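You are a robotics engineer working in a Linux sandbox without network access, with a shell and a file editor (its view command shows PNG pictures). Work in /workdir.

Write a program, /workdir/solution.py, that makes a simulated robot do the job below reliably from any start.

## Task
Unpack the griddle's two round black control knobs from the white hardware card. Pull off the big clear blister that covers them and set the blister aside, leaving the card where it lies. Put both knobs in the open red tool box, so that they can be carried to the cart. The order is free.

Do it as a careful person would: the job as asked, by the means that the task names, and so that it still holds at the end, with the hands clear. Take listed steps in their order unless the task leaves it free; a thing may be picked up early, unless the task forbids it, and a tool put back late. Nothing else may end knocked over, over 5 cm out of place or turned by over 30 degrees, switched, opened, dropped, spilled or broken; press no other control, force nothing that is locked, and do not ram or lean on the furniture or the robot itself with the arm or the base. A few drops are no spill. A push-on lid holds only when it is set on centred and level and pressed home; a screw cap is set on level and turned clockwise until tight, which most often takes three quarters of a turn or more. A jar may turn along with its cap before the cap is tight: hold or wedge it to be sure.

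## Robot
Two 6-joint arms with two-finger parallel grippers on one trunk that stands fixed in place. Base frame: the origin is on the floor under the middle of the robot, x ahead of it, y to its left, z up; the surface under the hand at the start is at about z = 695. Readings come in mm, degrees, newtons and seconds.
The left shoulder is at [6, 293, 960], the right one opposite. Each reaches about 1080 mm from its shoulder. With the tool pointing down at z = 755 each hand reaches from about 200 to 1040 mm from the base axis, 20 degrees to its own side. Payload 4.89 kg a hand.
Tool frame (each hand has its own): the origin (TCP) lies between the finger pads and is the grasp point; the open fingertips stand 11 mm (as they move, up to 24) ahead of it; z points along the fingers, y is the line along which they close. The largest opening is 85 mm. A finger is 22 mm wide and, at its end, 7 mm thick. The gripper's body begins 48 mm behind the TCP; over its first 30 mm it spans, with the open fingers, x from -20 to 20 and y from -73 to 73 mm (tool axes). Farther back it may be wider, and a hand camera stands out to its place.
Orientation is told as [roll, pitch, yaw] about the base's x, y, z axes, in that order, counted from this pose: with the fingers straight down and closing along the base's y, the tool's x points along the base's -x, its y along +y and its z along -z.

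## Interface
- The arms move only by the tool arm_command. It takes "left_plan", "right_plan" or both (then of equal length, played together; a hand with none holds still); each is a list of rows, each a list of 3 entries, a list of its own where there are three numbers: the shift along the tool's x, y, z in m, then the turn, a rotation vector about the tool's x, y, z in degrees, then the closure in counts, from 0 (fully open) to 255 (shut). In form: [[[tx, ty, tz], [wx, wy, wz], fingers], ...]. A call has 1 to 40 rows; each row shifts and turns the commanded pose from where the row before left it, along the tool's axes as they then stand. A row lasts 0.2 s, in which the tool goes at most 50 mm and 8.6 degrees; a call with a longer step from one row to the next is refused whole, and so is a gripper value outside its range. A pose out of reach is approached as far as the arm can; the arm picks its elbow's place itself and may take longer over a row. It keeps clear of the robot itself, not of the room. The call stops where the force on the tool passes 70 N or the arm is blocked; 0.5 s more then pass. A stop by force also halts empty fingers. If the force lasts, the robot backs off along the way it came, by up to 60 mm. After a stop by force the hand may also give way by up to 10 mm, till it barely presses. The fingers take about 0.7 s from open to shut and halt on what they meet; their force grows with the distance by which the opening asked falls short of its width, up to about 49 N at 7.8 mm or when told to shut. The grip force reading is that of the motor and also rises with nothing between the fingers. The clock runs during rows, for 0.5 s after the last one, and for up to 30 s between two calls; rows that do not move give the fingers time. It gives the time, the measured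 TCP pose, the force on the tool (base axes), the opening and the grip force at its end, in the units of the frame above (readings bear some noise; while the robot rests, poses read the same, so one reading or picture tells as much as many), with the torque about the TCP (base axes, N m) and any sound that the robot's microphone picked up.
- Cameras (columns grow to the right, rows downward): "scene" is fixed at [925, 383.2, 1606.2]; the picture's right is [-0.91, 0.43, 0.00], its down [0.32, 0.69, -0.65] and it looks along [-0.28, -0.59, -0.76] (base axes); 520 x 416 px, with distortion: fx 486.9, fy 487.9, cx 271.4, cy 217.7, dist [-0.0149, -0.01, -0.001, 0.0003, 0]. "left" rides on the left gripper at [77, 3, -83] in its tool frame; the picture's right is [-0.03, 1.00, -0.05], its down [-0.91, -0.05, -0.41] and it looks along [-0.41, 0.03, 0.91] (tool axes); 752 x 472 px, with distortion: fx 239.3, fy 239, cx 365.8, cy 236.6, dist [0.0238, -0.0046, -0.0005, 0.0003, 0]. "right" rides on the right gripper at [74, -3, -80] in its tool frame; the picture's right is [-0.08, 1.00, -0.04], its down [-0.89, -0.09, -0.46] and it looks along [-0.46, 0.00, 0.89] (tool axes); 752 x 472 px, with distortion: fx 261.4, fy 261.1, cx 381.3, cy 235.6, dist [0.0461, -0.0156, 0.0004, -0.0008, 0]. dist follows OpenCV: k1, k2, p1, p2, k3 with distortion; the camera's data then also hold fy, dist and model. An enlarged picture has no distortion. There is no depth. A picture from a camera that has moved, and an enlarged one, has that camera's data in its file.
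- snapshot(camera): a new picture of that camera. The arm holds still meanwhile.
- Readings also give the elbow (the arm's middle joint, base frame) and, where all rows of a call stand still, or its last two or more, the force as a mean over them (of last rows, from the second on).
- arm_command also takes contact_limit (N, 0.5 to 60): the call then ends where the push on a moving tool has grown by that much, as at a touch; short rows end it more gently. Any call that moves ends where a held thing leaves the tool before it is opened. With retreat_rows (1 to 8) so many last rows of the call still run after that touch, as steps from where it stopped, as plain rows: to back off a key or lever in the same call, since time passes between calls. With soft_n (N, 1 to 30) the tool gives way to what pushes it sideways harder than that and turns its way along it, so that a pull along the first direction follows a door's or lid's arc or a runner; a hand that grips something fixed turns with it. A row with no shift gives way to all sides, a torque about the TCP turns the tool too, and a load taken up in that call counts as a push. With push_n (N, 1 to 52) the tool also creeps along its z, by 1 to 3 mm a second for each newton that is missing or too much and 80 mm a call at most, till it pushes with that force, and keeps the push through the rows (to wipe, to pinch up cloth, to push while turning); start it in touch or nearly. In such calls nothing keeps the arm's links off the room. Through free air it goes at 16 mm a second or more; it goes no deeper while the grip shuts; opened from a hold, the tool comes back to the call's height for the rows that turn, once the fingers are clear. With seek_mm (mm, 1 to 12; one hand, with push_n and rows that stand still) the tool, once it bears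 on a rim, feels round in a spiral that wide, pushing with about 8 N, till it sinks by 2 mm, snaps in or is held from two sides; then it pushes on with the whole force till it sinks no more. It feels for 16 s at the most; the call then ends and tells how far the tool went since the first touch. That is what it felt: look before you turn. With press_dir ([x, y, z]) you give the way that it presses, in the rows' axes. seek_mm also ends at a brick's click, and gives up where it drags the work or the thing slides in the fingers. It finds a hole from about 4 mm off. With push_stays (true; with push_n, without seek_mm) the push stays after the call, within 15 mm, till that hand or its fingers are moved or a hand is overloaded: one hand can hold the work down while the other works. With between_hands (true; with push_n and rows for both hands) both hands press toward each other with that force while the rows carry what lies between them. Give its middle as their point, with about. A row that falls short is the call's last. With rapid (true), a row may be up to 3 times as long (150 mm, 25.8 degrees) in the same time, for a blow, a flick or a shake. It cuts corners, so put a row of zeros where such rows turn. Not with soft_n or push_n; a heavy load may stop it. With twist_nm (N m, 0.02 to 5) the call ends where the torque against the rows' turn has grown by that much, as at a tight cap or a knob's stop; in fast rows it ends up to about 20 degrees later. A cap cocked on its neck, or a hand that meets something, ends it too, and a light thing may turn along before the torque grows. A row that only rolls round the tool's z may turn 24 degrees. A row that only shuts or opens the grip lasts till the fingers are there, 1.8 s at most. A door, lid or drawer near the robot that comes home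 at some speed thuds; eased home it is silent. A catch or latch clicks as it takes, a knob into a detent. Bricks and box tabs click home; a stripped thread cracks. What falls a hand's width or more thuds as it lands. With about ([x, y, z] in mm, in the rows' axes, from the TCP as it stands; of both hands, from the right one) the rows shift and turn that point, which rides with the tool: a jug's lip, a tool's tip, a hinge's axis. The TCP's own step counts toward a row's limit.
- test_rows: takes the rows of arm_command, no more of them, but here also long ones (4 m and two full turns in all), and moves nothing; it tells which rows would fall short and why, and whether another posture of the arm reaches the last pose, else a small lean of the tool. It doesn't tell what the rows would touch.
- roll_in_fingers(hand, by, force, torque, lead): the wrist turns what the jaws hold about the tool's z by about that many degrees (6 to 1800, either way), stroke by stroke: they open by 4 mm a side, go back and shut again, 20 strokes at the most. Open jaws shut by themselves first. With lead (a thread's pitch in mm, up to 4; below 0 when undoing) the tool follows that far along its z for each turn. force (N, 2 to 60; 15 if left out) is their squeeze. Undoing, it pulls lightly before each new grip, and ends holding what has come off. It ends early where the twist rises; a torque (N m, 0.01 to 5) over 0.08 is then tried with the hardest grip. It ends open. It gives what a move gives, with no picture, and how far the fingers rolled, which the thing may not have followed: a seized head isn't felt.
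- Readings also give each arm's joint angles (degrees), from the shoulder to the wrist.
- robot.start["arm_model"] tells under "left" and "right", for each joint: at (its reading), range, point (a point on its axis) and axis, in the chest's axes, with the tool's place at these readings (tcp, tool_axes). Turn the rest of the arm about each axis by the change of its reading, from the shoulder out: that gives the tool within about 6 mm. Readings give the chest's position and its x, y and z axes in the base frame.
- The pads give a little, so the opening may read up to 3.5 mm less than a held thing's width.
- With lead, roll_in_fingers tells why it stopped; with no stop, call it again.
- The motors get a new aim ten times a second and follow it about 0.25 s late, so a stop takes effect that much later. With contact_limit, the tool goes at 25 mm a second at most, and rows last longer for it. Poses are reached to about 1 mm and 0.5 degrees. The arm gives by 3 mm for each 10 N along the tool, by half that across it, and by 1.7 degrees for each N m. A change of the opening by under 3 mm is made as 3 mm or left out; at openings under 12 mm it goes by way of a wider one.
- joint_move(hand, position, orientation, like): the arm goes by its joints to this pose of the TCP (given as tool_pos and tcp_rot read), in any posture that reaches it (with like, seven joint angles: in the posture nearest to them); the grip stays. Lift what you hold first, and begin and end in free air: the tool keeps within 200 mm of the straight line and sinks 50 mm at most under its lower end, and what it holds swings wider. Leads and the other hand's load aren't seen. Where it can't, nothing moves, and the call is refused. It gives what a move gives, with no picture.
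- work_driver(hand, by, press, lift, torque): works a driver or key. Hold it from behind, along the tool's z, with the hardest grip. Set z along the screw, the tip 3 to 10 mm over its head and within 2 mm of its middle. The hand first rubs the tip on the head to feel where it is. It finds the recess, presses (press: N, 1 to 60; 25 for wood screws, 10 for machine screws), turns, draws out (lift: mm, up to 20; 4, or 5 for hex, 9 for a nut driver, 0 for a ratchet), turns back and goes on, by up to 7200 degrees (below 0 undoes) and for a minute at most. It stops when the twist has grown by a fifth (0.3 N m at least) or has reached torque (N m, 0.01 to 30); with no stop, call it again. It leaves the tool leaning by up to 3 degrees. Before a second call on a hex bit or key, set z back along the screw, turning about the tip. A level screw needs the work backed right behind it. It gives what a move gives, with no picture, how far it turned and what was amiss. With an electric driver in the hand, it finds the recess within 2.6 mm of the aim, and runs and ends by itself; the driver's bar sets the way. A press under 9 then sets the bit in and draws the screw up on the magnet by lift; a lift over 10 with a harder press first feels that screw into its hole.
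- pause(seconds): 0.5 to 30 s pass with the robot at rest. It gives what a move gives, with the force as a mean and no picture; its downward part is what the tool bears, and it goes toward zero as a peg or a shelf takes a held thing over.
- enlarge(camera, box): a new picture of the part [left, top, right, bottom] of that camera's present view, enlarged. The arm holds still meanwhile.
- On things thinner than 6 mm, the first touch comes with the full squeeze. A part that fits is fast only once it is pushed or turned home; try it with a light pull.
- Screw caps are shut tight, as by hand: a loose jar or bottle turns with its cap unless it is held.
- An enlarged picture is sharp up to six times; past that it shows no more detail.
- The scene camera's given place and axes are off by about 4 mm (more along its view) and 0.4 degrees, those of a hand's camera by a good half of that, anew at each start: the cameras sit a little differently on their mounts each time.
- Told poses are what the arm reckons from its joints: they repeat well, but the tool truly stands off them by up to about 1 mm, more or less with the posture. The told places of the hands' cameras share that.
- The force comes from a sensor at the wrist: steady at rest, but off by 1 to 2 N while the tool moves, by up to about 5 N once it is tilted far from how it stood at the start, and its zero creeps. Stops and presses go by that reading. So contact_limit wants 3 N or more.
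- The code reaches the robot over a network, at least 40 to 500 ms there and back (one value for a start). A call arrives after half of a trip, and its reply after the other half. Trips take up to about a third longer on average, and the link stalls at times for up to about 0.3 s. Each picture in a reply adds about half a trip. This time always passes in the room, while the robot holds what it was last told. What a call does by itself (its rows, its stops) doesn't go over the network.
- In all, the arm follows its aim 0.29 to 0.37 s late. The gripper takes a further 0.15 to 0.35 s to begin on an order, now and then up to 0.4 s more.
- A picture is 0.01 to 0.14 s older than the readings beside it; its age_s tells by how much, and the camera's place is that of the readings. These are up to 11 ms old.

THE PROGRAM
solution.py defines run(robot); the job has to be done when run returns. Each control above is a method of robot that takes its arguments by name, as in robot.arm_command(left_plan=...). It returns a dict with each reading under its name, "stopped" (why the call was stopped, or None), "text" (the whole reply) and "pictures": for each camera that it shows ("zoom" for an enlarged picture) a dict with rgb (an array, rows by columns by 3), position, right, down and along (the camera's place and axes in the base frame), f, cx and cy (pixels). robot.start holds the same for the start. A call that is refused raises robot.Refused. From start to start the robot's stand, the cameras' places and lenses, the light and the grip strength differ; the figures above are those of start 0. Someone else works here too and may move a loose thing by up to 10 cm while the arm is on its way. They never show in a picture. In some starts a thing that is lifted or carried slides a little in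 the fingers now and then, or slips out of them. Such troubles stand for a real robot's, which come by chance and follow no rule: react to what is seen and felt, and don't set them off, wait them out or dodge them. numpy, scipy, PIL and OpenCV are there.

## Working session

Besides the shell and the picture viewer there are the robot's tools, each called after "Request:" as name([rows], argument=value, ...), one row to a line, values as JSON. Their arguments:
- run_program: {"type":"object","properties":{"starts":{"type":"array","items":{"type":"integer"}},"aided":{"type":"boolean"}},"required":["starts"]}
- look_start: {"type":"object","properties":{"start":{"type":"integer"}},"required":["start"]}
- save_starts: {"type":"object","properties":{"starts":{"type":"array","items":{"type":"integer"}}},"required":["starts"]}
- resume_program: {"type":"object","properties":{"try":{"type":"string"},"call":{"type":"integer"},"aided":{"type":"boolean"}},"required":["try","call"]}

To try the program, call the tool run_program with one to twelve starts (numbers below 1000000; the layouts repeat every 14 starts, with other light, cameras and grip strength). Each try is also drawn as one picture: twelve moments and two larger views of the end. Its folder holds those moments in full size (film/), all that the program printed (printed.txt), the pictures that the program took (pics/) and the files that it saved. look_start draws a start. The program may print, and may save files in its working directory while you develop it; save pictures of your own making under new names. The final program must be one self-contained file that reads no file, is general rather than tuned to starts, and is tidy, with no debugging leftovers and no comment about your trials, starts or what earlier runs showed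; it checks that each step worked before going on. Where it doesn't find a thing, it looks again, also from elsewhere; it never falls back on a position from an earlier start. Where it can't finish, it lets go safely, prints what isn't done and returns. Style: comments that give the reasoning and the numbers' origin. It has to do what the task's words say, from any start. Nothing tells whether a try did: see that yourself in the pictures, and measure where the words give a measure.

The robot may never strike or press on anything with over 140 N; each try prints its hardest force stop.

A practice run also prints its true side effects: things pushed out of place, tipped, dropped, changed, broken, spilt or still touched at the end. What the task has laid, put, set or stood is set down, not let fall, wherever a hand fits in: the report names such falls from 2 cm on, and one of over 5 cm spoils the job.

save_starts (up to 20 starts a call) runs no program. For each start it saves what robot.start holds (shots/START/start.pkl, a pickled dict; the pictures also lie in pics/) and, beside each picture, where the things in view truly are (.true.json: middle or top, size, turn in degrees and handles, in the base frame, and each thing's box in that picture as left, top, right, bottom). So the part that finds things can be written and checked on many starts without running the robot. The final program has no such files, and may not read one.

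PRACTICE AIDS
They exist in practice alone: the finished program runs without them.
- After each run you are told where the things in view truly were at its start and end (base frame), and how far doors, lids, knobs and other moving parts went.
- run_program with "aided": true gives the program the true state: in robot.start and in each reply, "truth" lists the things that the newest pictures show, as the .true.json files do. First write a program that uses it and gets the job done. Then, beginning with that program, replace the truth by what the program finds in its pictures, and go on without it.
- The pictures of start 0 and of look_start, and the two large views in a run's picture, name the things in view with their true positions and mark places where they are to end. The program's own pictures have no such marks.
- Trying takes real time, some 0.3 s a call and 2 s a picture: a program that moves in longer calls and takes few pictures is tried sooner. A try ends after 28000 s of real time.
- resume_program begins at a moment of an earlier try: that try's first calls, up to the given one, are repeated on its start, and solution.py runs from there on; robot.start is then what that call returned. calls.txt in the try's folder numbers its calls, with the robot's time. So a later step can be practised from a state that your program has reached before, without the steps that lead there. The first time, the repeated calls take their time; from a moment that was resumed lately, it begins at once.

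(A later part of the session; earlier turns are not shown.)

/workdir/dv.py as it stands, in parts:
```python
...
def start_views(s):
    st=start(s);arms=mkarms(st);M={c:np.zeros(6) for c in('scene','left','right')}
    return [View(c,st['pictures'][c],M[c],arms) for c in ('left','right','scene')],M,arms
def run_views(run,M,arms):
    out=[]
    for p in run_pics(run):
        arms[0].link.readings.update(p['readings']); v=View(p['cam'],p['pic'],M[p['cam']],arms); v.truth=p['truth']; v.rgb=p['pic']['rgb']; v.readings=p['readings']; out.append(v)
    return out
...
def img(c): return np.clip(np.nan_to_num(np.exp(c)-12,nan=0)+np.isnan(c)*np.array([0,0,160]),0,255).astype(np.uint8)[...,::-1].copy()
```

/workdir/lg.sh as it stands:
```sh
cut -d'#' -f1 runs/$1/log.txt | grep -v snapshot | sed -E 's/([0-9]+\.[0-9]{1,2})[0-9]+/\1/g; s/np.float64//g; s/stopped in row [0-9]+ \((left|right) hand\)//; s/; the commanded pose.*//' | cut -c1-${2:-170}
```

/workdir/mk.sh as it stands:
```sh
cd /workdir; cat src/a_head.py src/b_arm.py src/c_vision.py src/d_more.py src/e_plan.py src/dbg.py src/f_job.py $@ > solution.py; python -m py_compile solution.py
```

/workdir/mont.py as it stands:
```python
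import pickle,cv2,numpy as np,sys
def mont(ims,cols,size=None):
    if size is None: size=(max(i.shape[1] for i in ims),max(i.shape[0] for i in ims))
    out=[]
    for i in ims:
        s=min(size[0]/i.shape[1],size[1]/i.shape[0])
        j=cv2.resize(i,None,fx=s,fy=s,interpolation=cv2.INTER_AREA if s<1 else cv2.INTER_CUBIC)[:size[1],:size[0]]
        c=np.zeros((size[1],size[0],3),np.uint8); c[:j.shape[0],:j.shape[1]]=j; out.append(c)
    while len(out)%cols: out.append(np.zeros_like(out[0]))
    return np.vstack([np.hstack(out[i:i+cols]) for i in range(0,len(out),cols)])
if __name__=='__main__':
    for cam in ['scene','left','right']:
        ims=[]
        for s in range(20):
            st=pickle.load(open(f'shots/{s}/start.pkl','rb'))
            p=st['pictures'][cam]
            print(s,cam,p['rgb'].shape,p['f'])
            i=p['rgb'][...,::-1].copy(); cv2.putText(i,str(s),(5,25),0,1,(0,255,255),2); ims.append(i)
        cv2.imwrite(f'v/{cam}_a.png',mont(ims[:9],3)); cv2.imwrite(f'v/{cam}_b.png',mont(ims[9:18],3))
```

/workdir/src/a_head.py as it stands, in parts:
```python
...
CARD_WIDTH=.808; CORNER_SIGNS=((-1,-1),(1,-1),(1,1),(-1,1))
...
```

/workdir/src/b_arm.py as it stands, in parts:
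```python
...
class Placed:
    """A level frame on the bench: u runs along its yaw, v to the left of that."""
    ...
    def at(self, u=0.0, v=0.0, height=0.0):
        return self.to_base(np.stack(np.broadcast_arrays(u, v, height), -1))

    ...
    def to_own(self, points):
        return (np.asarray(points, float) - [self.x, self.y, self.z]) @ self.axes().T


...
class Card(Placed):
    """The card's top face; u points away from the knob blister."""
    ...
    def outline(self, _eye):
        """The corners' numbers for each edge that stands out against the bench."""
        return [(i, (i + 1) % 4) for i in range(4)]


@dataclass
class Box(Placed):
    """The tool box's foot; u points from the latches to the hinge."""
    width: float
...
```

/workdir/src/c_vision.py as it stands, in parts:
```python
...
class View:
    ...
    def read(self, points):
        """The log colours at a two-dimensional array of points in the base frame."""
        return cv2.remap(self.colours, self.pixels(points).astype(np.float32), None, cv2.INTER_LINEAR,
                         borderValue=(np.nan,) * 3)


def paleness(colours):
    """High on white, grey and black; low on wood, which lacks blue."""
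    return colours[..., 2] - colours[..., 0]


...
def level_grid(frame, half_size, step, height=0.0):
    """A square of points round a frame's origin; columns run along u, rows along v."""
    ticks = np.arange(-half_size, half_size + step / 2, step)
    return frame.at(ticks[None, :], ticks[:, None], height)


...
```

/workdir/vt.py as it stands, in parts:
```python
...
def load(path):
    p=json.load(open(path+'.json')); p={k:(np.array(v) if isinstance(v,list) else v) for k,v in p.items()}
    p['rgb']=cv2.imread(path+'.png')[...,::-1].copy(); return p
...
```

```bash
cd /workdir && python - <<'E'
p='src/b_arm.py';s=open(p).read()
s=s.replace('''        return [(i, (i + 1) % 4) for i in range(4)]

''','''        return [(i, (i + 1) % 4) for i in range(4)]

    def contains(self, point):
        return (np.abs(self.to_own(point)[:2]) < np.array([1, CARD_WIDTH]) * self.length / 2).all()

''',1)
open(p,'w').write(s)
E
sh mk.sh && python mock.py 0 4 0
```

```text
0 0 ok {'spare': 6, 'box': 21, 'gap': 12} [('right', 90, 0, 0)] [('r', 10, [-12, 21]), ('r', 0, [None, 21])] 190 3.2
1 1 ok {'spare': 13, 'box': 23, 'gap': 10} [('left', 90, 20, 0)] [('l', 0, [25, None]), ('l', 0, [25, None])] 191 6.0
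2 2 ok {'spare': 7, 'box': 18, 'gap': 20} [('right', 90, 0, 0)] [('r', 30, [-4, 13]), ('r', 30, [-1, 14])] 193 2.7
3 3 ok {'spare': 12, 'box': 12, 'gap': 26} [('right', 90, 0, 0)] [('r', 20, [None, 10]), ('r', 30, [None, 6])] 194 2.5
Counter({'ok': 4})
```

Request:
run_program(starts=[3,4], aided=true)

```text
start 3: the program ran to its end; ended at 191 s after 97 calls; force stops 0; side effects: none; picture: runs/010_start3/film.png
truly, at the start (base frame, mm): hardware card middle [637.0, -23.0, 806.0], turned 139.0 degrees; control knob middle [661.0, -111.0, 812.0], turned 153.0 degrees; tool box middle [1038.0, -144.0, 856.0], turned -42.0 degrees; control knob middle [717.0, -55.0, 812.0], turned 152.0 degrees; salt mill middle [762.0, -458.0, 885.0], turned -65.0 degrees; cross screwdriver middle [551.0, -360.0, 806.0], turned 24.0 degrees; pliers middle [591.0, -425.0, 798.0], turned 26.0 degrees; spanner middle [656.0, -439.0, 793.0], turned 42.0 degrees; torch middle [650.0, -562.0, 812.0], turned 41.0 degrees; shear pin blister middle [629.0, 77.0, 801.0], turned 139.0 degrees; penlight battery middle [662.0, -257.0, 797.0], turned 7.0 degrees; shear pin middle [632.0, 77.0, 797.0], turned -42.0 degrees; shelf screw middle [758.0, -348.0, 794.0], turned 115.0 degrees; penlight battery middle [742.0, -269.0, 797.0], turned 6.0 degrees; shelf screw middle [787.0, -362.0, 794.0], turned 180.0 degrees; lid middle [781.0, -759.0, 1053.0], turned 130.0 degrees
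truly, at the end (base frame, mm): hardware card middle [638.0, -23.0, 806.0], turned 139.0 degrees; control knob middle [662.0, -111.0, 812.0], turned 152.0 degrees; tool box middle [1038.0, -144.0, 856.0], turned -42.0 degrees; control knob middle [717.0, -55.0, 812.0], turned 152.0 degrees; knob blister middle [725.0, 94.0, 814.0], turned -127.0 degrees; cotter pin blister middle [687.0, 27.0, 795.0], turned 139.0 degrees; sprung leg of the cotter pin middle [686.0, 28.0, 792.0], turned to -0.0 degrees (shut 0.0, open 12.0); cotter pin middle [688.0, 28.0, 792.0], turned -24.0 degrees; shear pin blister middle [629.0, 77.0, 801.0], turned 139.0 degrees; shear pin middle [632.0, 77.0, 797.0], turned -42.0 degrees; salt shaker middle [846.0, 210.0, 836.0], turned -13.0 degrees; left tool box latch middle [862.0, -162.0, 884.0], turned to 80.0 degrees (shut 0.0, open 80.0); tank hook middle [797.0, -160.0, 805.0], turned 116.0 degrees; penlight battery middle [662.0, -257.0, 797.0], turned 7.0 degrees; penlight battery middle [742.0, -269.0, 797.0], turned 6.0 degrees; tool box lid middle [1160.0, -8.0, 1014.0], turned to 105.0 degrees (shut 0.0, open 105.0)
truly, parts that move: sprung leg of the cotter pin turns from 0 (shut) to 12 (open) degrees: -0 at the start, -0 to -0 on the way, -0 at the end; left tool box latch turns from 0 (shut) to 80 (open) degrees: 80 at the start, 80 to 80 on the way, 80 at the end; right tool box latch turns from 0 (shut) to 80 (open) degrees: 80 at the start, 80 to 80 on the way, 80 at the end; tool box lid turns from 0 (shut) to 105 (open) degrees: 105 at the start, 105 to 105 on the way, 105 at the end
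Trying again: the right arm stopped on its way (stopped in row 11 (right hand): the held thing left the tool; the commanded pose is now the measured one).
Trying again: there is no bare bench for the blister.
Trying again: there is no bare bench for the blister.
Trying again: there is no bare bench for the blister.
Not done: the blister could not be set aside, and the knobs are not in the tool box.

start 4: the program ran to its end; ended at 217 s after 92 calls; force stops 0; side effects: none; picture: runs/010_start4/film.png
truly, at the start (base frame, mm): hardware card middle [602.0, 36.0, 796.0], turned 136.0 degrees; control knob middle [619.0, -49.0, 802.0], turned 136.0 degrees; tool box middle [1011.0, 15.0, 850.0], turned -44.0 degrees; control knob middle [668.0, 1.0, 802.0], turned 140.0 degrees; instruction sheet middle [394.0, -148.0, 780.0], its own corners [[576.0, -112.0, 780.0], [404.0, 37.0, 780.0], [211.0, -184.0, 780.0], [383.0, -334.0, 780.0]], 100% lying open
truly, at the end (base frame, mm): hardware card middle [600.0, 37.0, 796.0], turned 135.0 degrees; control knob middle [969.0, 26.0, 805.0], turned 175.0 degrees; tool box middle [1011.0, 15.0, 850.0], turned -44.0 degrees; control knob middle [934.0, 93.0, 805.0], turned -90.0 degrees; salt mill middle [658.0, 338.0, 875.0], turned 1.0 degrees; cross screwdriver middle [535.0, -318.0, 796.0], turned 64.0 degrees
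truly, parts that move: sprung leg of the cotter pin turns from 0 (shut) to 12 (open) degrees: -0 at the start, -0 to -0 on the way, -0 at the end; left tool box latch turns from 0 (shut) to 80 (open) degrees: 80 at the start, 80 to 80 on the way, 80 at the end; right tool box latch turns from 0 (shut) to 80 (open) degrees: 80 at the start, 80 to 80 on the way, 80 at the end; right bench drawer slides from 0 (shut) to 348 (open) mm: 0 at the start, 0 to 0 on the way, 0 at the end; tool box lid turns from 0 (shut) to 105 (open) degrees: 105 at the start, 105 to 105 on the way, 105 at the end
Done.
```

```bash
cd /workdir && sh lg.sh 010_start3 200 | sed -n 30,75p
```

```text
28 64.9 r 11 [687.9, -83.7, 830.4] [0.0, -0.2, -130.3] F [0.2, -0.7, 0.2] w 85.1 0.1  
29 66.2 r 1 [687.8, -83.5, 831.3] [-0.2, -0.2, -130.3] F [0.6, -0.4, 2.2] w 79.9 16.8 heard: pop 
30 67.1 r 1 [687.7, -83.5, 831.3] [-0.2, -0.2, -130.3] F [0.3, -0.6, 2.6] w 79.9 17.0  
31 69.7 r 9 [687.7, -83.6, 848.1] [-0.2, 0.0, -130.4] F [0.3, -0.5, -0.6] w 79.9 16.9  
32 70.6 r 1 [687.5, -83.5, 848.5] [-0.2, 0.0, -130.4] F [0.1, -0.8, -0.3] w 79.9 16.7  
33 73.8 r 8 [687.5, -83.2, 890.3] [-0.1, 0.0, -130.4] F [-0.6, -0.6, -0.3] w 79.9 17.6  
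34 76.3 l 9 [581.3, -47.1, 863.3] [0.0, -33.1, -40.2] F [-0.1, -0.9, -1.3] w 49.2 0.1  
35 78.9 l 9 [511.4, -46.6, 1068.8] [0.0, -33.1, -40.2] F [0.4, -0.4, -1.2] w 49.2 0.0  
36 83.0 l 17 [446.0, 487.9, 1189.3] [-0.2, 0.0, -0.2] F [-0.4, 0.1, 0.2] w 49.2 0.0  
37 86.8 r 15 [639.4, -22.8, 889.8] [-0.1, -0.2, -50.5] F [-0.2, -0.6, 0.2] w 79.9 17.7  
38 89.6 r 11 [753.8, 113.9, 889.3] [-0.3, 0.0, -50.1] F [-0.5, -0.5, 0.0] w 76.6 0.2 : the held thing left the tool
39 90.5 r 1 [753.8, 113.9, 889.3] [-0.2, 0.0, -50.1] F [-0.6, -0.5, -0.2] w 76.6 0.1  
40 92.1 r 1 [753.8, 113.9, 889.3] [-0.2, 0.0, -50.1] F [-0.8, -0.7, -0.1] w 85.1 0.2  
41 93.6 l 1 [446.0, 487.9, 1189.0] [0.0, 0.0, -0.2] F [0.0, 0.0, 0.3] w 85.1 0.1  
42 94.5 r 1 [753.8, 113.9, 889.3] [-0.2, 0.0, -50.1] F [-0.5, -0.8, 0.0] w 85.1 0.1  
43 96.8 r 6 [754.2, 114.2, 958.1] [-0.2, 0.0, -50.1] F [-0.7, -0.2, -0.2] w 85.1 0.1  
44 100.4 r 14 [666.2, -10.9, 1058.2] [0.1, 0.0, 23.5] F [0.0, 0.2, -0.3] w 85.1 0.1  
card Card(x=636.71, y=-22.63, z=788.71, yaw=139.56, length=248.47) [0.9, 0.9] 2.75
46 105.0 r 17 [643.7, -52.0, 1004.5] [0.0, 0.1, -76.6] F [-0.1, -0.1, 0.1] w 85.1 0.0  
card Card(x=638.22, y=-23.57, z=788.71, yaw=138.23, length=248.47) [0.4, 0.6] 5.19
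48 112.0 r 29 [621.8, 2.0, 959.6] [0.1, 0.0, 123.2] F [-0.3, -0.6, -0.1] w 85.1 0.2  
49 113.8 r 5 [621.9, 2.2, 954.4] [0.1, 0.0, 123.2] F [-1.0, 0.0, 0.2] w 85.1 0.0  
card Card(x=636.94, y=-19.22, z=788.71, yaw=139.57, length=248.47) [0.5, 0.5] 8.17
STUDY Card(x=637.90, y=-22.89, z=793.32, yaw=139.58, length=248.60) 1.0 {'left': array([ 0.2,  0.7, -0.5, -0.1,  0. , -0. ]), 'right': array([-0.3,  0.2, -0.1,  0. , -0. , -0. ]), 'scene': array([ 0.3
52 116.7 r 7 [621.8, 1.8, 1074.2] [0.1, 0.0, 123.2] F [-0.4, -0.3, 0.1] w 85.1 0.1  
53 120.2 r 14 [800.3, -213.5, 1173.6] [0.0, -0.2, 48.3] F [-0.7, 0.0, -0.1] w 85.1 0.1  
box Box(x=1039.79, y=-139.24, z=787.66, yaw=48.25, width=213.44, length=420.36, height=125.29) [0.8, 0.8] 2.57
STUDY Box(x=1040.54, y=-142.35, z=792.17, yaw=48.37, width=213.42, length=423.80, height=125.33) 0.88
PULL right 90 0 0
56 124.8 r 11 [727.8, 57.1, 1093.3] [-0.2, 0.2, 26.8] F [-0.3, -0.6, 0.3] w 85.1 0.1  
58 126.2 r 1 [727.7, 56.9, 1093.6] [-0.1, 0.1, 26.8] F [-0.5, -0.7, 0.4] w 85.1 0.1  
59 127.1 l 1 [445.9, 487.9, 1189.0] [0.0, 0.0, -0.2] F [-0.1, -0.1, 0.2] w 85.1 0.1  
60 128.1 r 1 [727.7, 56.9, 1093.5] [-0.1, 0.2, 26.8] F [-0.4, -0.6, 0.3] w 85.1 0.1  
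61 130.5 r 7 [665.3, -11.0, 1063.4] [-0.1, -0.2, 23.6] F [-0.7, 0.1, 0.0] w 85.1 0.1  
card Card(x=637.96, y=-23.00, z=793.32, yaw=139.53, length=248.60) [1.0, 1.0] 0.24
63 135.1 r 17 [644.8, -52.2, 1009.4] [-0.1, 0.2, -76.6] F [-0.1, 0.1, -0.1] w 85.1 0.0  
card Card(x=638.15, y=-22.86, z=793.32, yaw=139.54, length=248.60) [1.0, 1.0] 0.26
65 142.3 r 30 [621.3, 2.5, 965.6] [0.1, 0.1, 123.8] F [-0.5, -0.8, 0.2] w 85.1 0.0  
66 144.0 r 5 [621.2, 2.7, 960.7] [0.1, 0.1, 123.7] F [-0.5, -0.7, -0.4] w 85.1 0.0  
card Card(x=637.95, y=-23.17, z=793.32, yaw=139.57, length=248.60) [1.0, 1.0] 0.42
STUDY Card(x=638.01, y=-23.00, z=793.11, yaw=139.56, length=248.81) 1.0 {'left': array([ 0.2,  0.7, -0.5, -0.1,  0. , -0. ]), 'right': array([-0.6,  0.3, -0.3, -0. ,  0. , -0. ]), 'scene': array([ 0.4
69 146.8 r 7 [621.5, 2.4, 1075.4] [0.1, 0.1, 123.7] F [-0.6, -0.1, -0.4] w 85.1 0.1  
70 150.4 r 14 [802.1, -213.7, 1174.9] [0.0, -0.3, 48.7] F [-0.7, 0.2, -0.1] w 85.1 0.1  
box Box(x=1040.60, y=-142.80, z=792.17, yaw=48.43, width=213.42, length=423.80, height=125.33) [0.8, 0.8] 0.68
STUDY Box(x=1041.11, y=-142.84, z=792.18, yaw=48.46, width=213.16, length=425.08, height=125.42) 0.90
PULL right 90 0 0
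```

View /workdir/runs/010_start3/film.png

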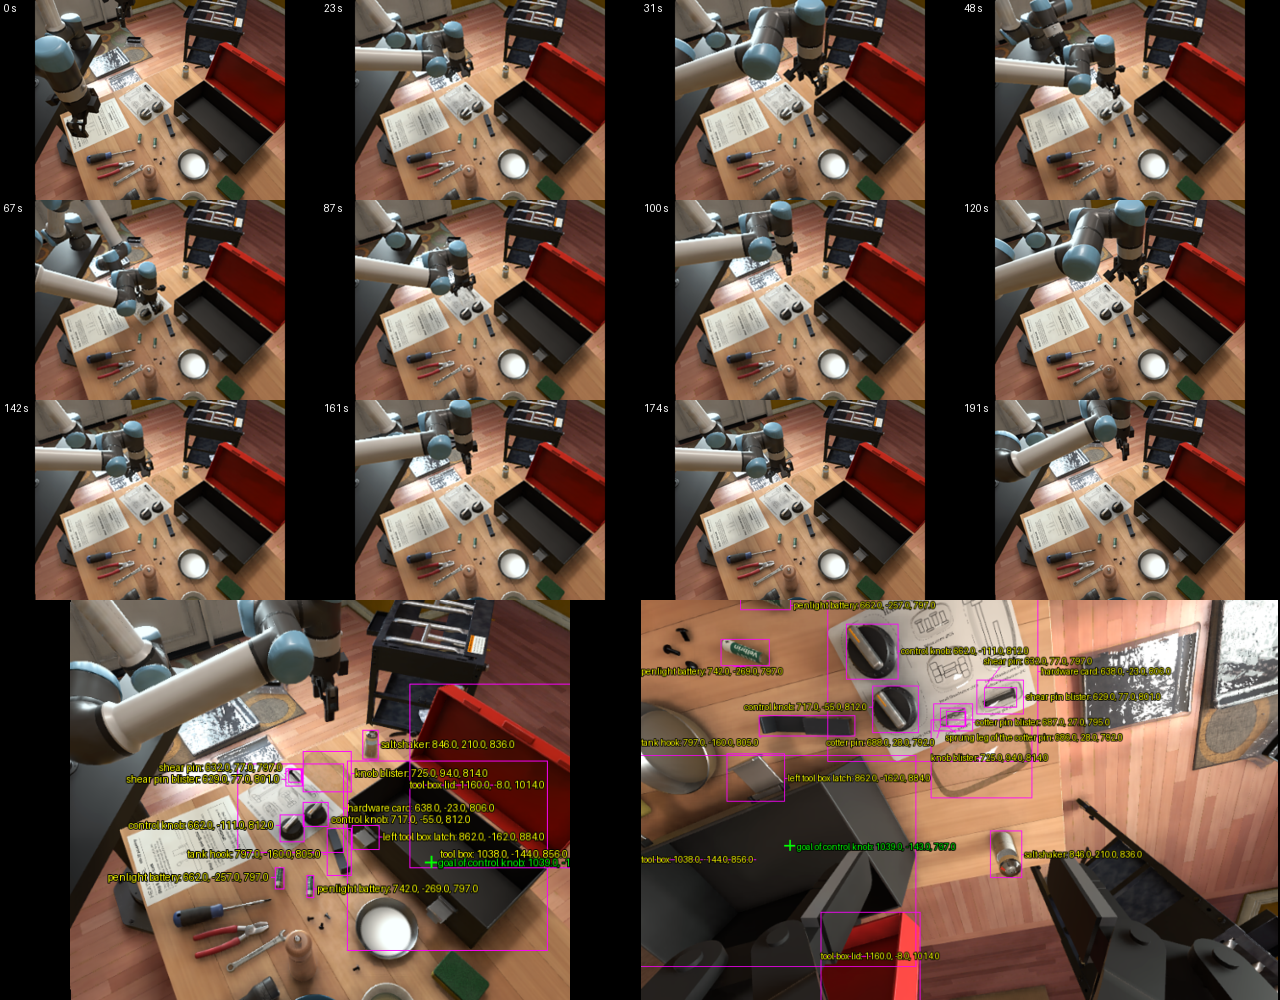

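```bash
cd /workdir && sh lg.sh 010_start3 160 | sed -n 9,30p; grep -E '^(37|38|39|43|44) ' runs/010_start3/log.txt | cut -d'#' -f2; grep -h TOUCH runs/0{08,09,10}_*/log.txt | grep -v stopped; cat dv.py vt.py; ls runs/010_start3/pics | head -30
```

```text
card Card(x=637.55, y=-23.08, z=791.54, yaw=139.53, length=248.64) [1.0, 1.0] 1.51
STUDY Card(x=637.53, y=-22.61, z=793.53, yaw=139.66, length=248.47) 1.0 {'left': array([ 0.2,  0.7, -0.5, -0.1,  0. , -0. ]), 'right': array([-0.3,  0.2, -0.3, 
11 27.7 r 7 [620.8, 2.9, 1075.8] [0.2, 0.1, 123.8] F [-0.3, -0.7, -0.5] w 85.1 0.1  
12 31.2 r 14 [800.3, -213.7, 1175.1] [-0.3, 0.0, 48.7] F [-0.1, -0.7, -0.3] w 85.1 0.1  
box Box(x=1037.73, y=-142.38, z=791.43, yaw=48.06, width=210.85, length=419.25, height=127.78) [0.8, 0.8] 2.68
STUDY Box(x=1038.75, y=-141.49, z=792.48, yaw=48.23, width=213.44, length=420.36, height=125.29) 0.90
PULL right 90 0 0
15 35.8 r 11 [721.9, 64.7, 1095.3] [0.1, 0.0, 27.9] F [0.0, -0.6, 0.1] w 85.1 0.1  
ASIDE [  -0. -180.   39.] -190.0 27.66
17 41.9 r 24 [686.5, -83.6, 965.2] [0.0, -0.2, -130.4] F [-0.5, -0.3, 0.1] w 85.1 0.1  
18 43.4 l 1 [444.0, 487.1, 1191.3] [0.0, 0.1, 0.0] F [-0.6, 0.1, 0.0] w 49.2 0.1  
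19 47.5 l 17 [509.2, -47.7, 1073.8] [0.0, -33.1, -40.3] F [0.4, 0.2, -0.4] w 49.2 0.1  
20 50.1 l 9 [580.1, -47.5, 868.5] [0.0, -33.1, -40.2] F [-0.3, -0.4, -0.7] w 49.2 0.0  
card Card(x=637.49, y=-22.84, z=793.53, yaw=139.59, length=248.47) [1.0, 1.0] 0.42
22 52.3 l 5 [580.3, -47.7, 843.7] [0.0, -33.1, -40.2] F [0.0, -0.1, -0.5] w 49.2 0.1  
23 56.4 l 20 [580.3, -48.0, 813.6] [0.0, -33.1, -40.2] F [0.3, -0.6, 0.4] w 49.2 0.1 : TOUCH 
TOUCH -4.82
24 57.6 l 2 [580.1, -47.9, 813.1] [0.1, -33.5, -40.3] F [-1.1, 0.6, 13.1] w 49.5 1.4  
25 59.5 r 6 [685.4, -83.1, 906.1] [0.0, -0.2, -130.3] F [0.2, -0.1, 0.0] w 85.1 0.0  
card Card(x=639.26, y=-22.91, z=788.71, yaw=139.64, length=248.47) [0.6, 0.6] 1.90
27 61.9 r 6 [687.2, -83.3, 860.6] [0.0, -0.2, -130.3] F [-0.2, -0.5, 0.0] w 85.1 0.0  
28 64.9 r 11 [687.9, -83.7, 830.4] [0.0, -0.2, -130.3] F [0.2, -0.7, 0.2] w 85.1 0.1  
 [([639.0, -24.0, 866.0], 0), ([662.0, -111.0, 812.0], 0), ([717.0, -55.0, 812.0], 0)]
 [([725.0, 94.0, 814.0], 0), ([662.0, -111.0, 812.0], 0), ([717.0, -55.0, 812.0], 0)]
 [([725.0, 94.0, 814.0], 0), ([662.0, -111.0, 812.0], 0), ([717.0, -55.0, 812.0], 0)]
 [([725.0, 94.0, 814.0], 0), ([662.0, -111.0, 812.0], 0), ([717.0, -55.0, 812.0], 0)]
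 [([725.0, 94.0, 814.0], 0), ([662.0, -111.0, 812.0], 0), ([717.0, -55.0, 812.0], 0)]
TOUCH 2.0740163292095986
TOUCH -0.3405321503993264
TOUCH 2.017070637262009
TOUCH -1.8387099549714776
TOUCH -3.956319299287543
TOUCH -4.007819501106496
TOUCH 1.0217185390083614
TOUCH -5.6615120883188865
TOUCH -4.820486887502398
TOUCH 0.8975066928510387
import time,sys,warnings
exec(''.join(open(f'src/{n}.py').read() for n in('a_head','b_arm','c_vision','d_more','e_plan') if __import__('os').path.exists(f'src/{n}.py')))
from vt import start,truth,run_pics
from mont import mont
class _R: pass
def mkarms(st):
    r=_R();r.start=st;l=Link(r);return [Arm(l,'left'),Arm(l,'right')]
def start_views(s):
    st=start(s);arms=mkarms(st);M={c:np.zeros(6) for c in('scene','left','right')}
    return [View(c,st['pictures'][c],M[c],arms) for c in ('left','right','scene')],M,arms
def run_views(run,M,arms):
    out=[]
    for p in run_pics(run):
        arms[0].link.readings.update(p['readings']); v=View(p['cam'],p['pic'],M[p['cam']],arms); v.truth=p['truth']; v.rgb=p['pic']['rgb']; v.readings=p['readings']; out.append(v)
    return out
def tcard(T): c=T['hardware card'][0]; return Card(*c['centre'][:2],c['foot_top_z'][0]+1,c['yaw'],c['size'][0])
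def tbox(T): c=T['tool box'][0]; return Box(*c['centre'][:2],c['foot_top_z'][0],c['yaw']+90,c['size'][1],c['size'][0],c['size'][2])
def err(a,b):
    if a is None: return None
    d=np.array(astuple(a))-astuple(b);d[3]=wrap(d[3]);d[:3]=b.axes()@d[:3];return np.round(d,1).tolist()
def img(c): return np.clip(np.nan_to_num(np.exp(c)-12,nan=0)+np.isnan(c)*np.array([0,0,160]),0,255).astype(np.uint8)[...,::-1].copy()
import json,cv2,numpy as np,pickle
def load(path):
    p=json.load(open(path+'.json')); p={k:(np.array(v) if isinstance(v,list) else v) for k,v in p.items()}
    p['rgb']=cv2.imread(path+'.png')[...,::-1].copy(); return p
def project(p,X):
    d=np.asarray(X,float)-p['position']; z=d@p['along']; z=np.where(z>1,z,np.nan); x=d@p['right']/z; y=d@p['down']/z
    if 'dist' in p:
        k1,k2,p1,p2,k3=p['dist']; r=x*x+y*y; r=np.where(r<4,r,np.nan); g=1+r*(k1+r*(k2+r*k3))
        x,y=x*g+2*p1*x*y+p2*(r+2*x*x),y*g+p1*(r+2*y*y)+2*p2*x*y
    return np.stack([p['f']*x+p['cx'],p.get('fy',p['f'])*y+p['cy']],-1)
def ortho(p,c,yaw,size,res):
    u=np.array([np.cos(np.radians(yaw)),np.sin(np.radians(yaw)),0]); v=np.array([-u[1],u[0],0])
    a=np.arange(-size[0]/2,size[0]/2,res); b=np.arange(size[1]/2,-size[1]/2,-res)
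    X=np.array(c,float)+a[None,:,None]*u+b[:,None,None]*v
    m=np.nan_to_num(project(p,X),nan=-9).astype(np.float32)
    return cv2.remap(p['rgb'],m[...,0],m[...,1],cv2.INTER_LINEAR)
def truth(s):
    T={}
    for c in ['scene','left','right']:
        for t in json.load(open(f'shots/{s}/pics/000_{c}.true.json'))['things']: T[(t['name'],tuple(t['centre']))]=t
    o={}
    for (n,c),t in T.items(): o.setdefault(n,[]).append(t)
    return o
def start(s): return pickle.load(open(f'shots/{s}/start.pkl','rb'))
import glob
def run_pics(run):
    P=pickle.load(open(f'runs/{run}/pics.pkl','rb')); fs=sorted(glob.glob(f'runs/{run}/pics/*.png'))[3:]
    assert len(fs)==len(P),(len(fs),len(P))
    out=[]
    for p,f in zip(P,fs):
        m=dict(p['meta']); m['rgb']=cv2.imread(f)[...,::-1].copy(); p['pic']=m; out.append(p)
    return out
000_left.json
000_left.png
000_right.json
000_right.png
000_scene.json
000_scene.png
006_right.json
006_right.png
008_right.json
008_right.png
012_right.json
012_right.png
013_scene.json
013_scene.png
017_right.json
017_right.png
018_scene.json
018_scene.png
020_right.json
020_right.png
027_right.json
027_right.png
033_right.json
033_right.png
059_right.json
059_right.png
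061_right.json
061_right.png
065_right.json
065_right.png
```

```bash
cd /workdir && cat > t11.py <<'E'
from dv import *
import glob,re,pickle
for d in sorted(glob.glob('runs/0[01][0189]_*')):
    try: L=open(d+'/log.txt').read();P=pickle.load(open(d+'/pics.pkl','rb'))
    except Exception: continue
    m=re.search(r'STUDY Card\(.*?z=([\d.]+)',L);t=re.search(r'^TOUCH (\S+)',L,re.M)
    if not t: continue
    c=[x for p in P for x in (p['truth'] or []) if x['name']=='hardware card']
    if not c: continue
    z=c[0]['foot_top_z'][0]
    i=L.index(t.group(0));print(d,z,round(float(m.group(1))-z,1),round(float(m.group(1))+float(t.group(1))-z,1),c[0]['size'],re.findall(r'F \[.*?\]',L[i-400:i+200])[-2:])
E
python t11.py
```

```text
runs/008_start1 807.0 -1.9 0.1 [239.0, 194.0, 32.0] ['F [-1.6, -1.9, 0.9]', 'F [-2.2, -3.4, 11.2]']
runs/008_start2 766.0 0.2 -0.2 [227.0, 184.0, 31.0] ['F [1.1, -1.1, -0.9]', 'F [-1.8, -1.0, 14.3]']
runs/009_start1 807.0 -1.9 0.1 [239.0, 194.0, 32.0] ['F [-2.1, -1.1, 0.9]', 'F [-2.2, -3.1, 11.2]']
runs/009_start12 804.0 0.8 -1.0 [243.0, 196.0, 31.0] ['F [0.2, -0.7, 1.4]', 'F [0.0, -2.9, 12.3]']
runs/009_start13 783.0 4.5 0.6 [245.0, 198.0, 31.0] ['F [-1.6, -2.3, 3.4]', 'F [-2.1, -3.8, 13.9]']
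runs/009_start3 790.0 2.8 -1.2 [247.0, 200.0, 33.0] ['F [0.4, -0.7, 0.4]', 'F [-1.1, 0.3, 13.0]']
runs/009_start4 780.0 -1.3 -0.3 [233.0, 189.0, 32.0] ['F [0.2, -0.1, 0.5]', 'F [-1.5, 1.0, 14.3]']
runs/009_start5 729.0 6.0 0.3 [221.0, 178.0, 29.0] ['F [-0.6, 0.5, 0.5]', 'F [-2.3, 1.7, 11.3]']
runs/010_start3 790.0 3.5 -1.3 [247.0, 200.0, 33.0] ['F [0.3, -0.6, 0.4]', 'F [-1.1, 0.6, 13.1]']
runs/010_start4 780.0 -1.3 -0.4 [233.0, 189.0, 32.0] ['F [0.4, 0.2, 0.1]', 'F [-1.5, 0.9, 14.0]']
```

```bash
cd /workdir; grep snapshot runs/010_start3/log.txt | head -18; cat mont.py; cat > t12.py <<'E'
from dv import *
V,M,arms=start_views(3);R=run_views('010_start3',M,arms)
c=Card(637.5,-22.6,793,139.6,248.5)
F=Placed(*c.at(0,-80),c.yaw)
ims=[img(R[i].read(level_grid(F,220,1,0)))[::-1] for i in (6,15,0,9,10,11)]
cv2.imwrite('v/a.png',np.vstack([np.hstack(ims[:3]),np.hstack(ims[3:])]))
E
python t12.py
```

```text
4 11.2 snapshot {'camera': 'right'} pic 0
6 15.8 snapshot {'camera': 'right'} pic 1
9 24.8 snapshot {'camera': 'right'} pic 2
10 24.8 snapshot {'camera': 'scene'} pic 3
13 31.2 snapshot {'camera': 'right'} pic 4
14 31.2 snapshot {'camera': 'scene'} pic 5
16 35.8 snapshot {'camera': 'right'} pic 6
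21 50.1 snapshot {'camera': 'right'} pic 7
26 59.5 snapshot {'camera': 'right'} pic 8
45 100.4 snapshot {'camera': 'right'} pic 9
47 105.0 snapshot {'camera': 'right'} pic 10
50 113.8 snapshot {'camera': 'right'} pic 11
51 113.8 snapshot {'camera': 'scene'} pic 12
54 120.2 snapshot {'camera': 'right'} pic 13
55 120.2 snapshot {'camera': 'scene'} pic 14
57 124.8 snapshot {'camera': 'right'} pic 15
62 130.5 snapshot {'camera': 'right'} pic 16
64 135.1 snapshot {'camera': 'right'} pic 17
import pickle,cv2,numpy as np,sys
def mont(ims,cols,size=None):
    if size is None: size=(max(i.shape[1] for i in ims),max(i.shape[0] for i in ims))
    out=[]
    for i in ims:
        s=min(size[0]/i.shape[1],size[1]/i.shape[0])
        j=cv2.resize(i,None,fx=s,fy=s,interpolation=cv2.INTER_AREA if s<1 else cv2.INTER_CUBIC)[:size[1],:size[0]]
        c=np.zeros((size[1],size[0],3),np.uint8); c[:j.shape[0],:j.shape[1]]=j; out.append(c)
    while len(out)%cols: out.append(np.zeros_like(out[0]))
    return np.vstack([np.hstack(out[i:i+cols]) for i in range(0,len(out),cols)])
if __name__=='__main__':
    for cam in ['scene','left','right']:
        ims=[]
        for s in range(20):
            st=pickle.load(open(f'shots/{s}/start.pkl','rb'))
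            p=st['pictures'][cam]
            print(s,cam,p['rgb'].shape,p['f'])
            i=p['rgb'][...,::-1].copy(); cv2.putText(i,str(s),(5,25),0,1,(0,255,255),2); ims.append(i)
        cv2.imwrite(f'v/{cam}_a.png',mont(ims[:9],3)); cv2.imwrite(f'v/{cam}_b.png',mont(ims[9:18],3))
```

View /workdir/v/a.png

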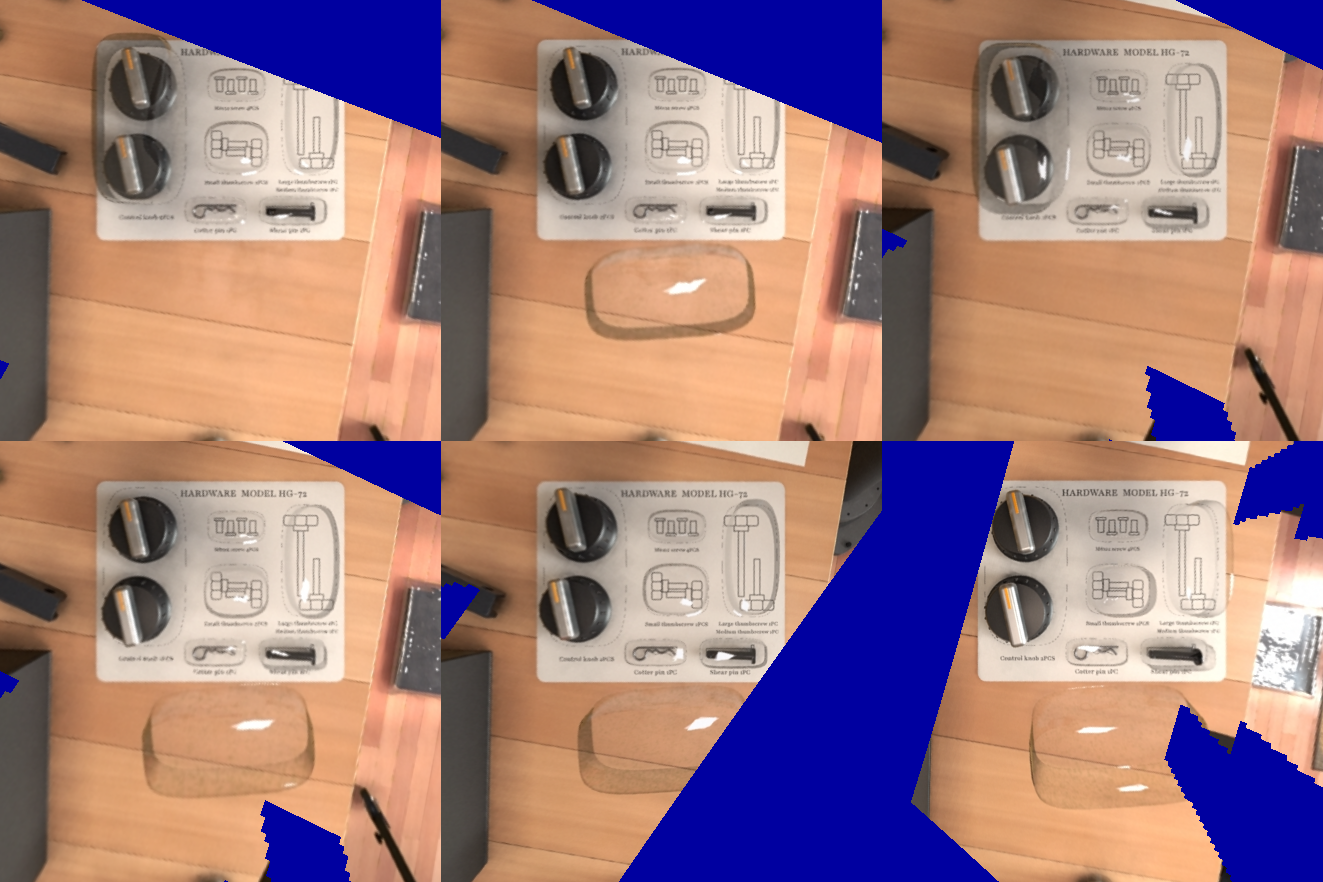

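```bash
cd /workdir && cat > t12.py <<'E'
from dv import *
V,M,arms=start_views(3);R=run_views('010_start3',M,arms)
c=Card(637.5,-22.6,793,139.6,248.5)
F=Placed(*c.at(0,-80),c.yaw)
rows=[]
for a,b in ((6,15),(0,16)):
    g=level_grid(F,220,1.5,0)
    cl=lambda x: cv2.GaussianBlur(x,(0,0),1)
    d=cl(R[b].read(g))-cl(R[a].read(g));d-=np.nanmedian(d,(0,1))
    rows.append(np.hstack([np.clip(128+np.nan_to_num(x)*600,0,255).astype(np.uint8)[::-1] for x in (d[...,0],d[...,1],d[...,2],paleness(d))]))
cv2.imwrite('v/a.png',np.vstack(rows))
E
python t12.py
```

```text
(no output)
```

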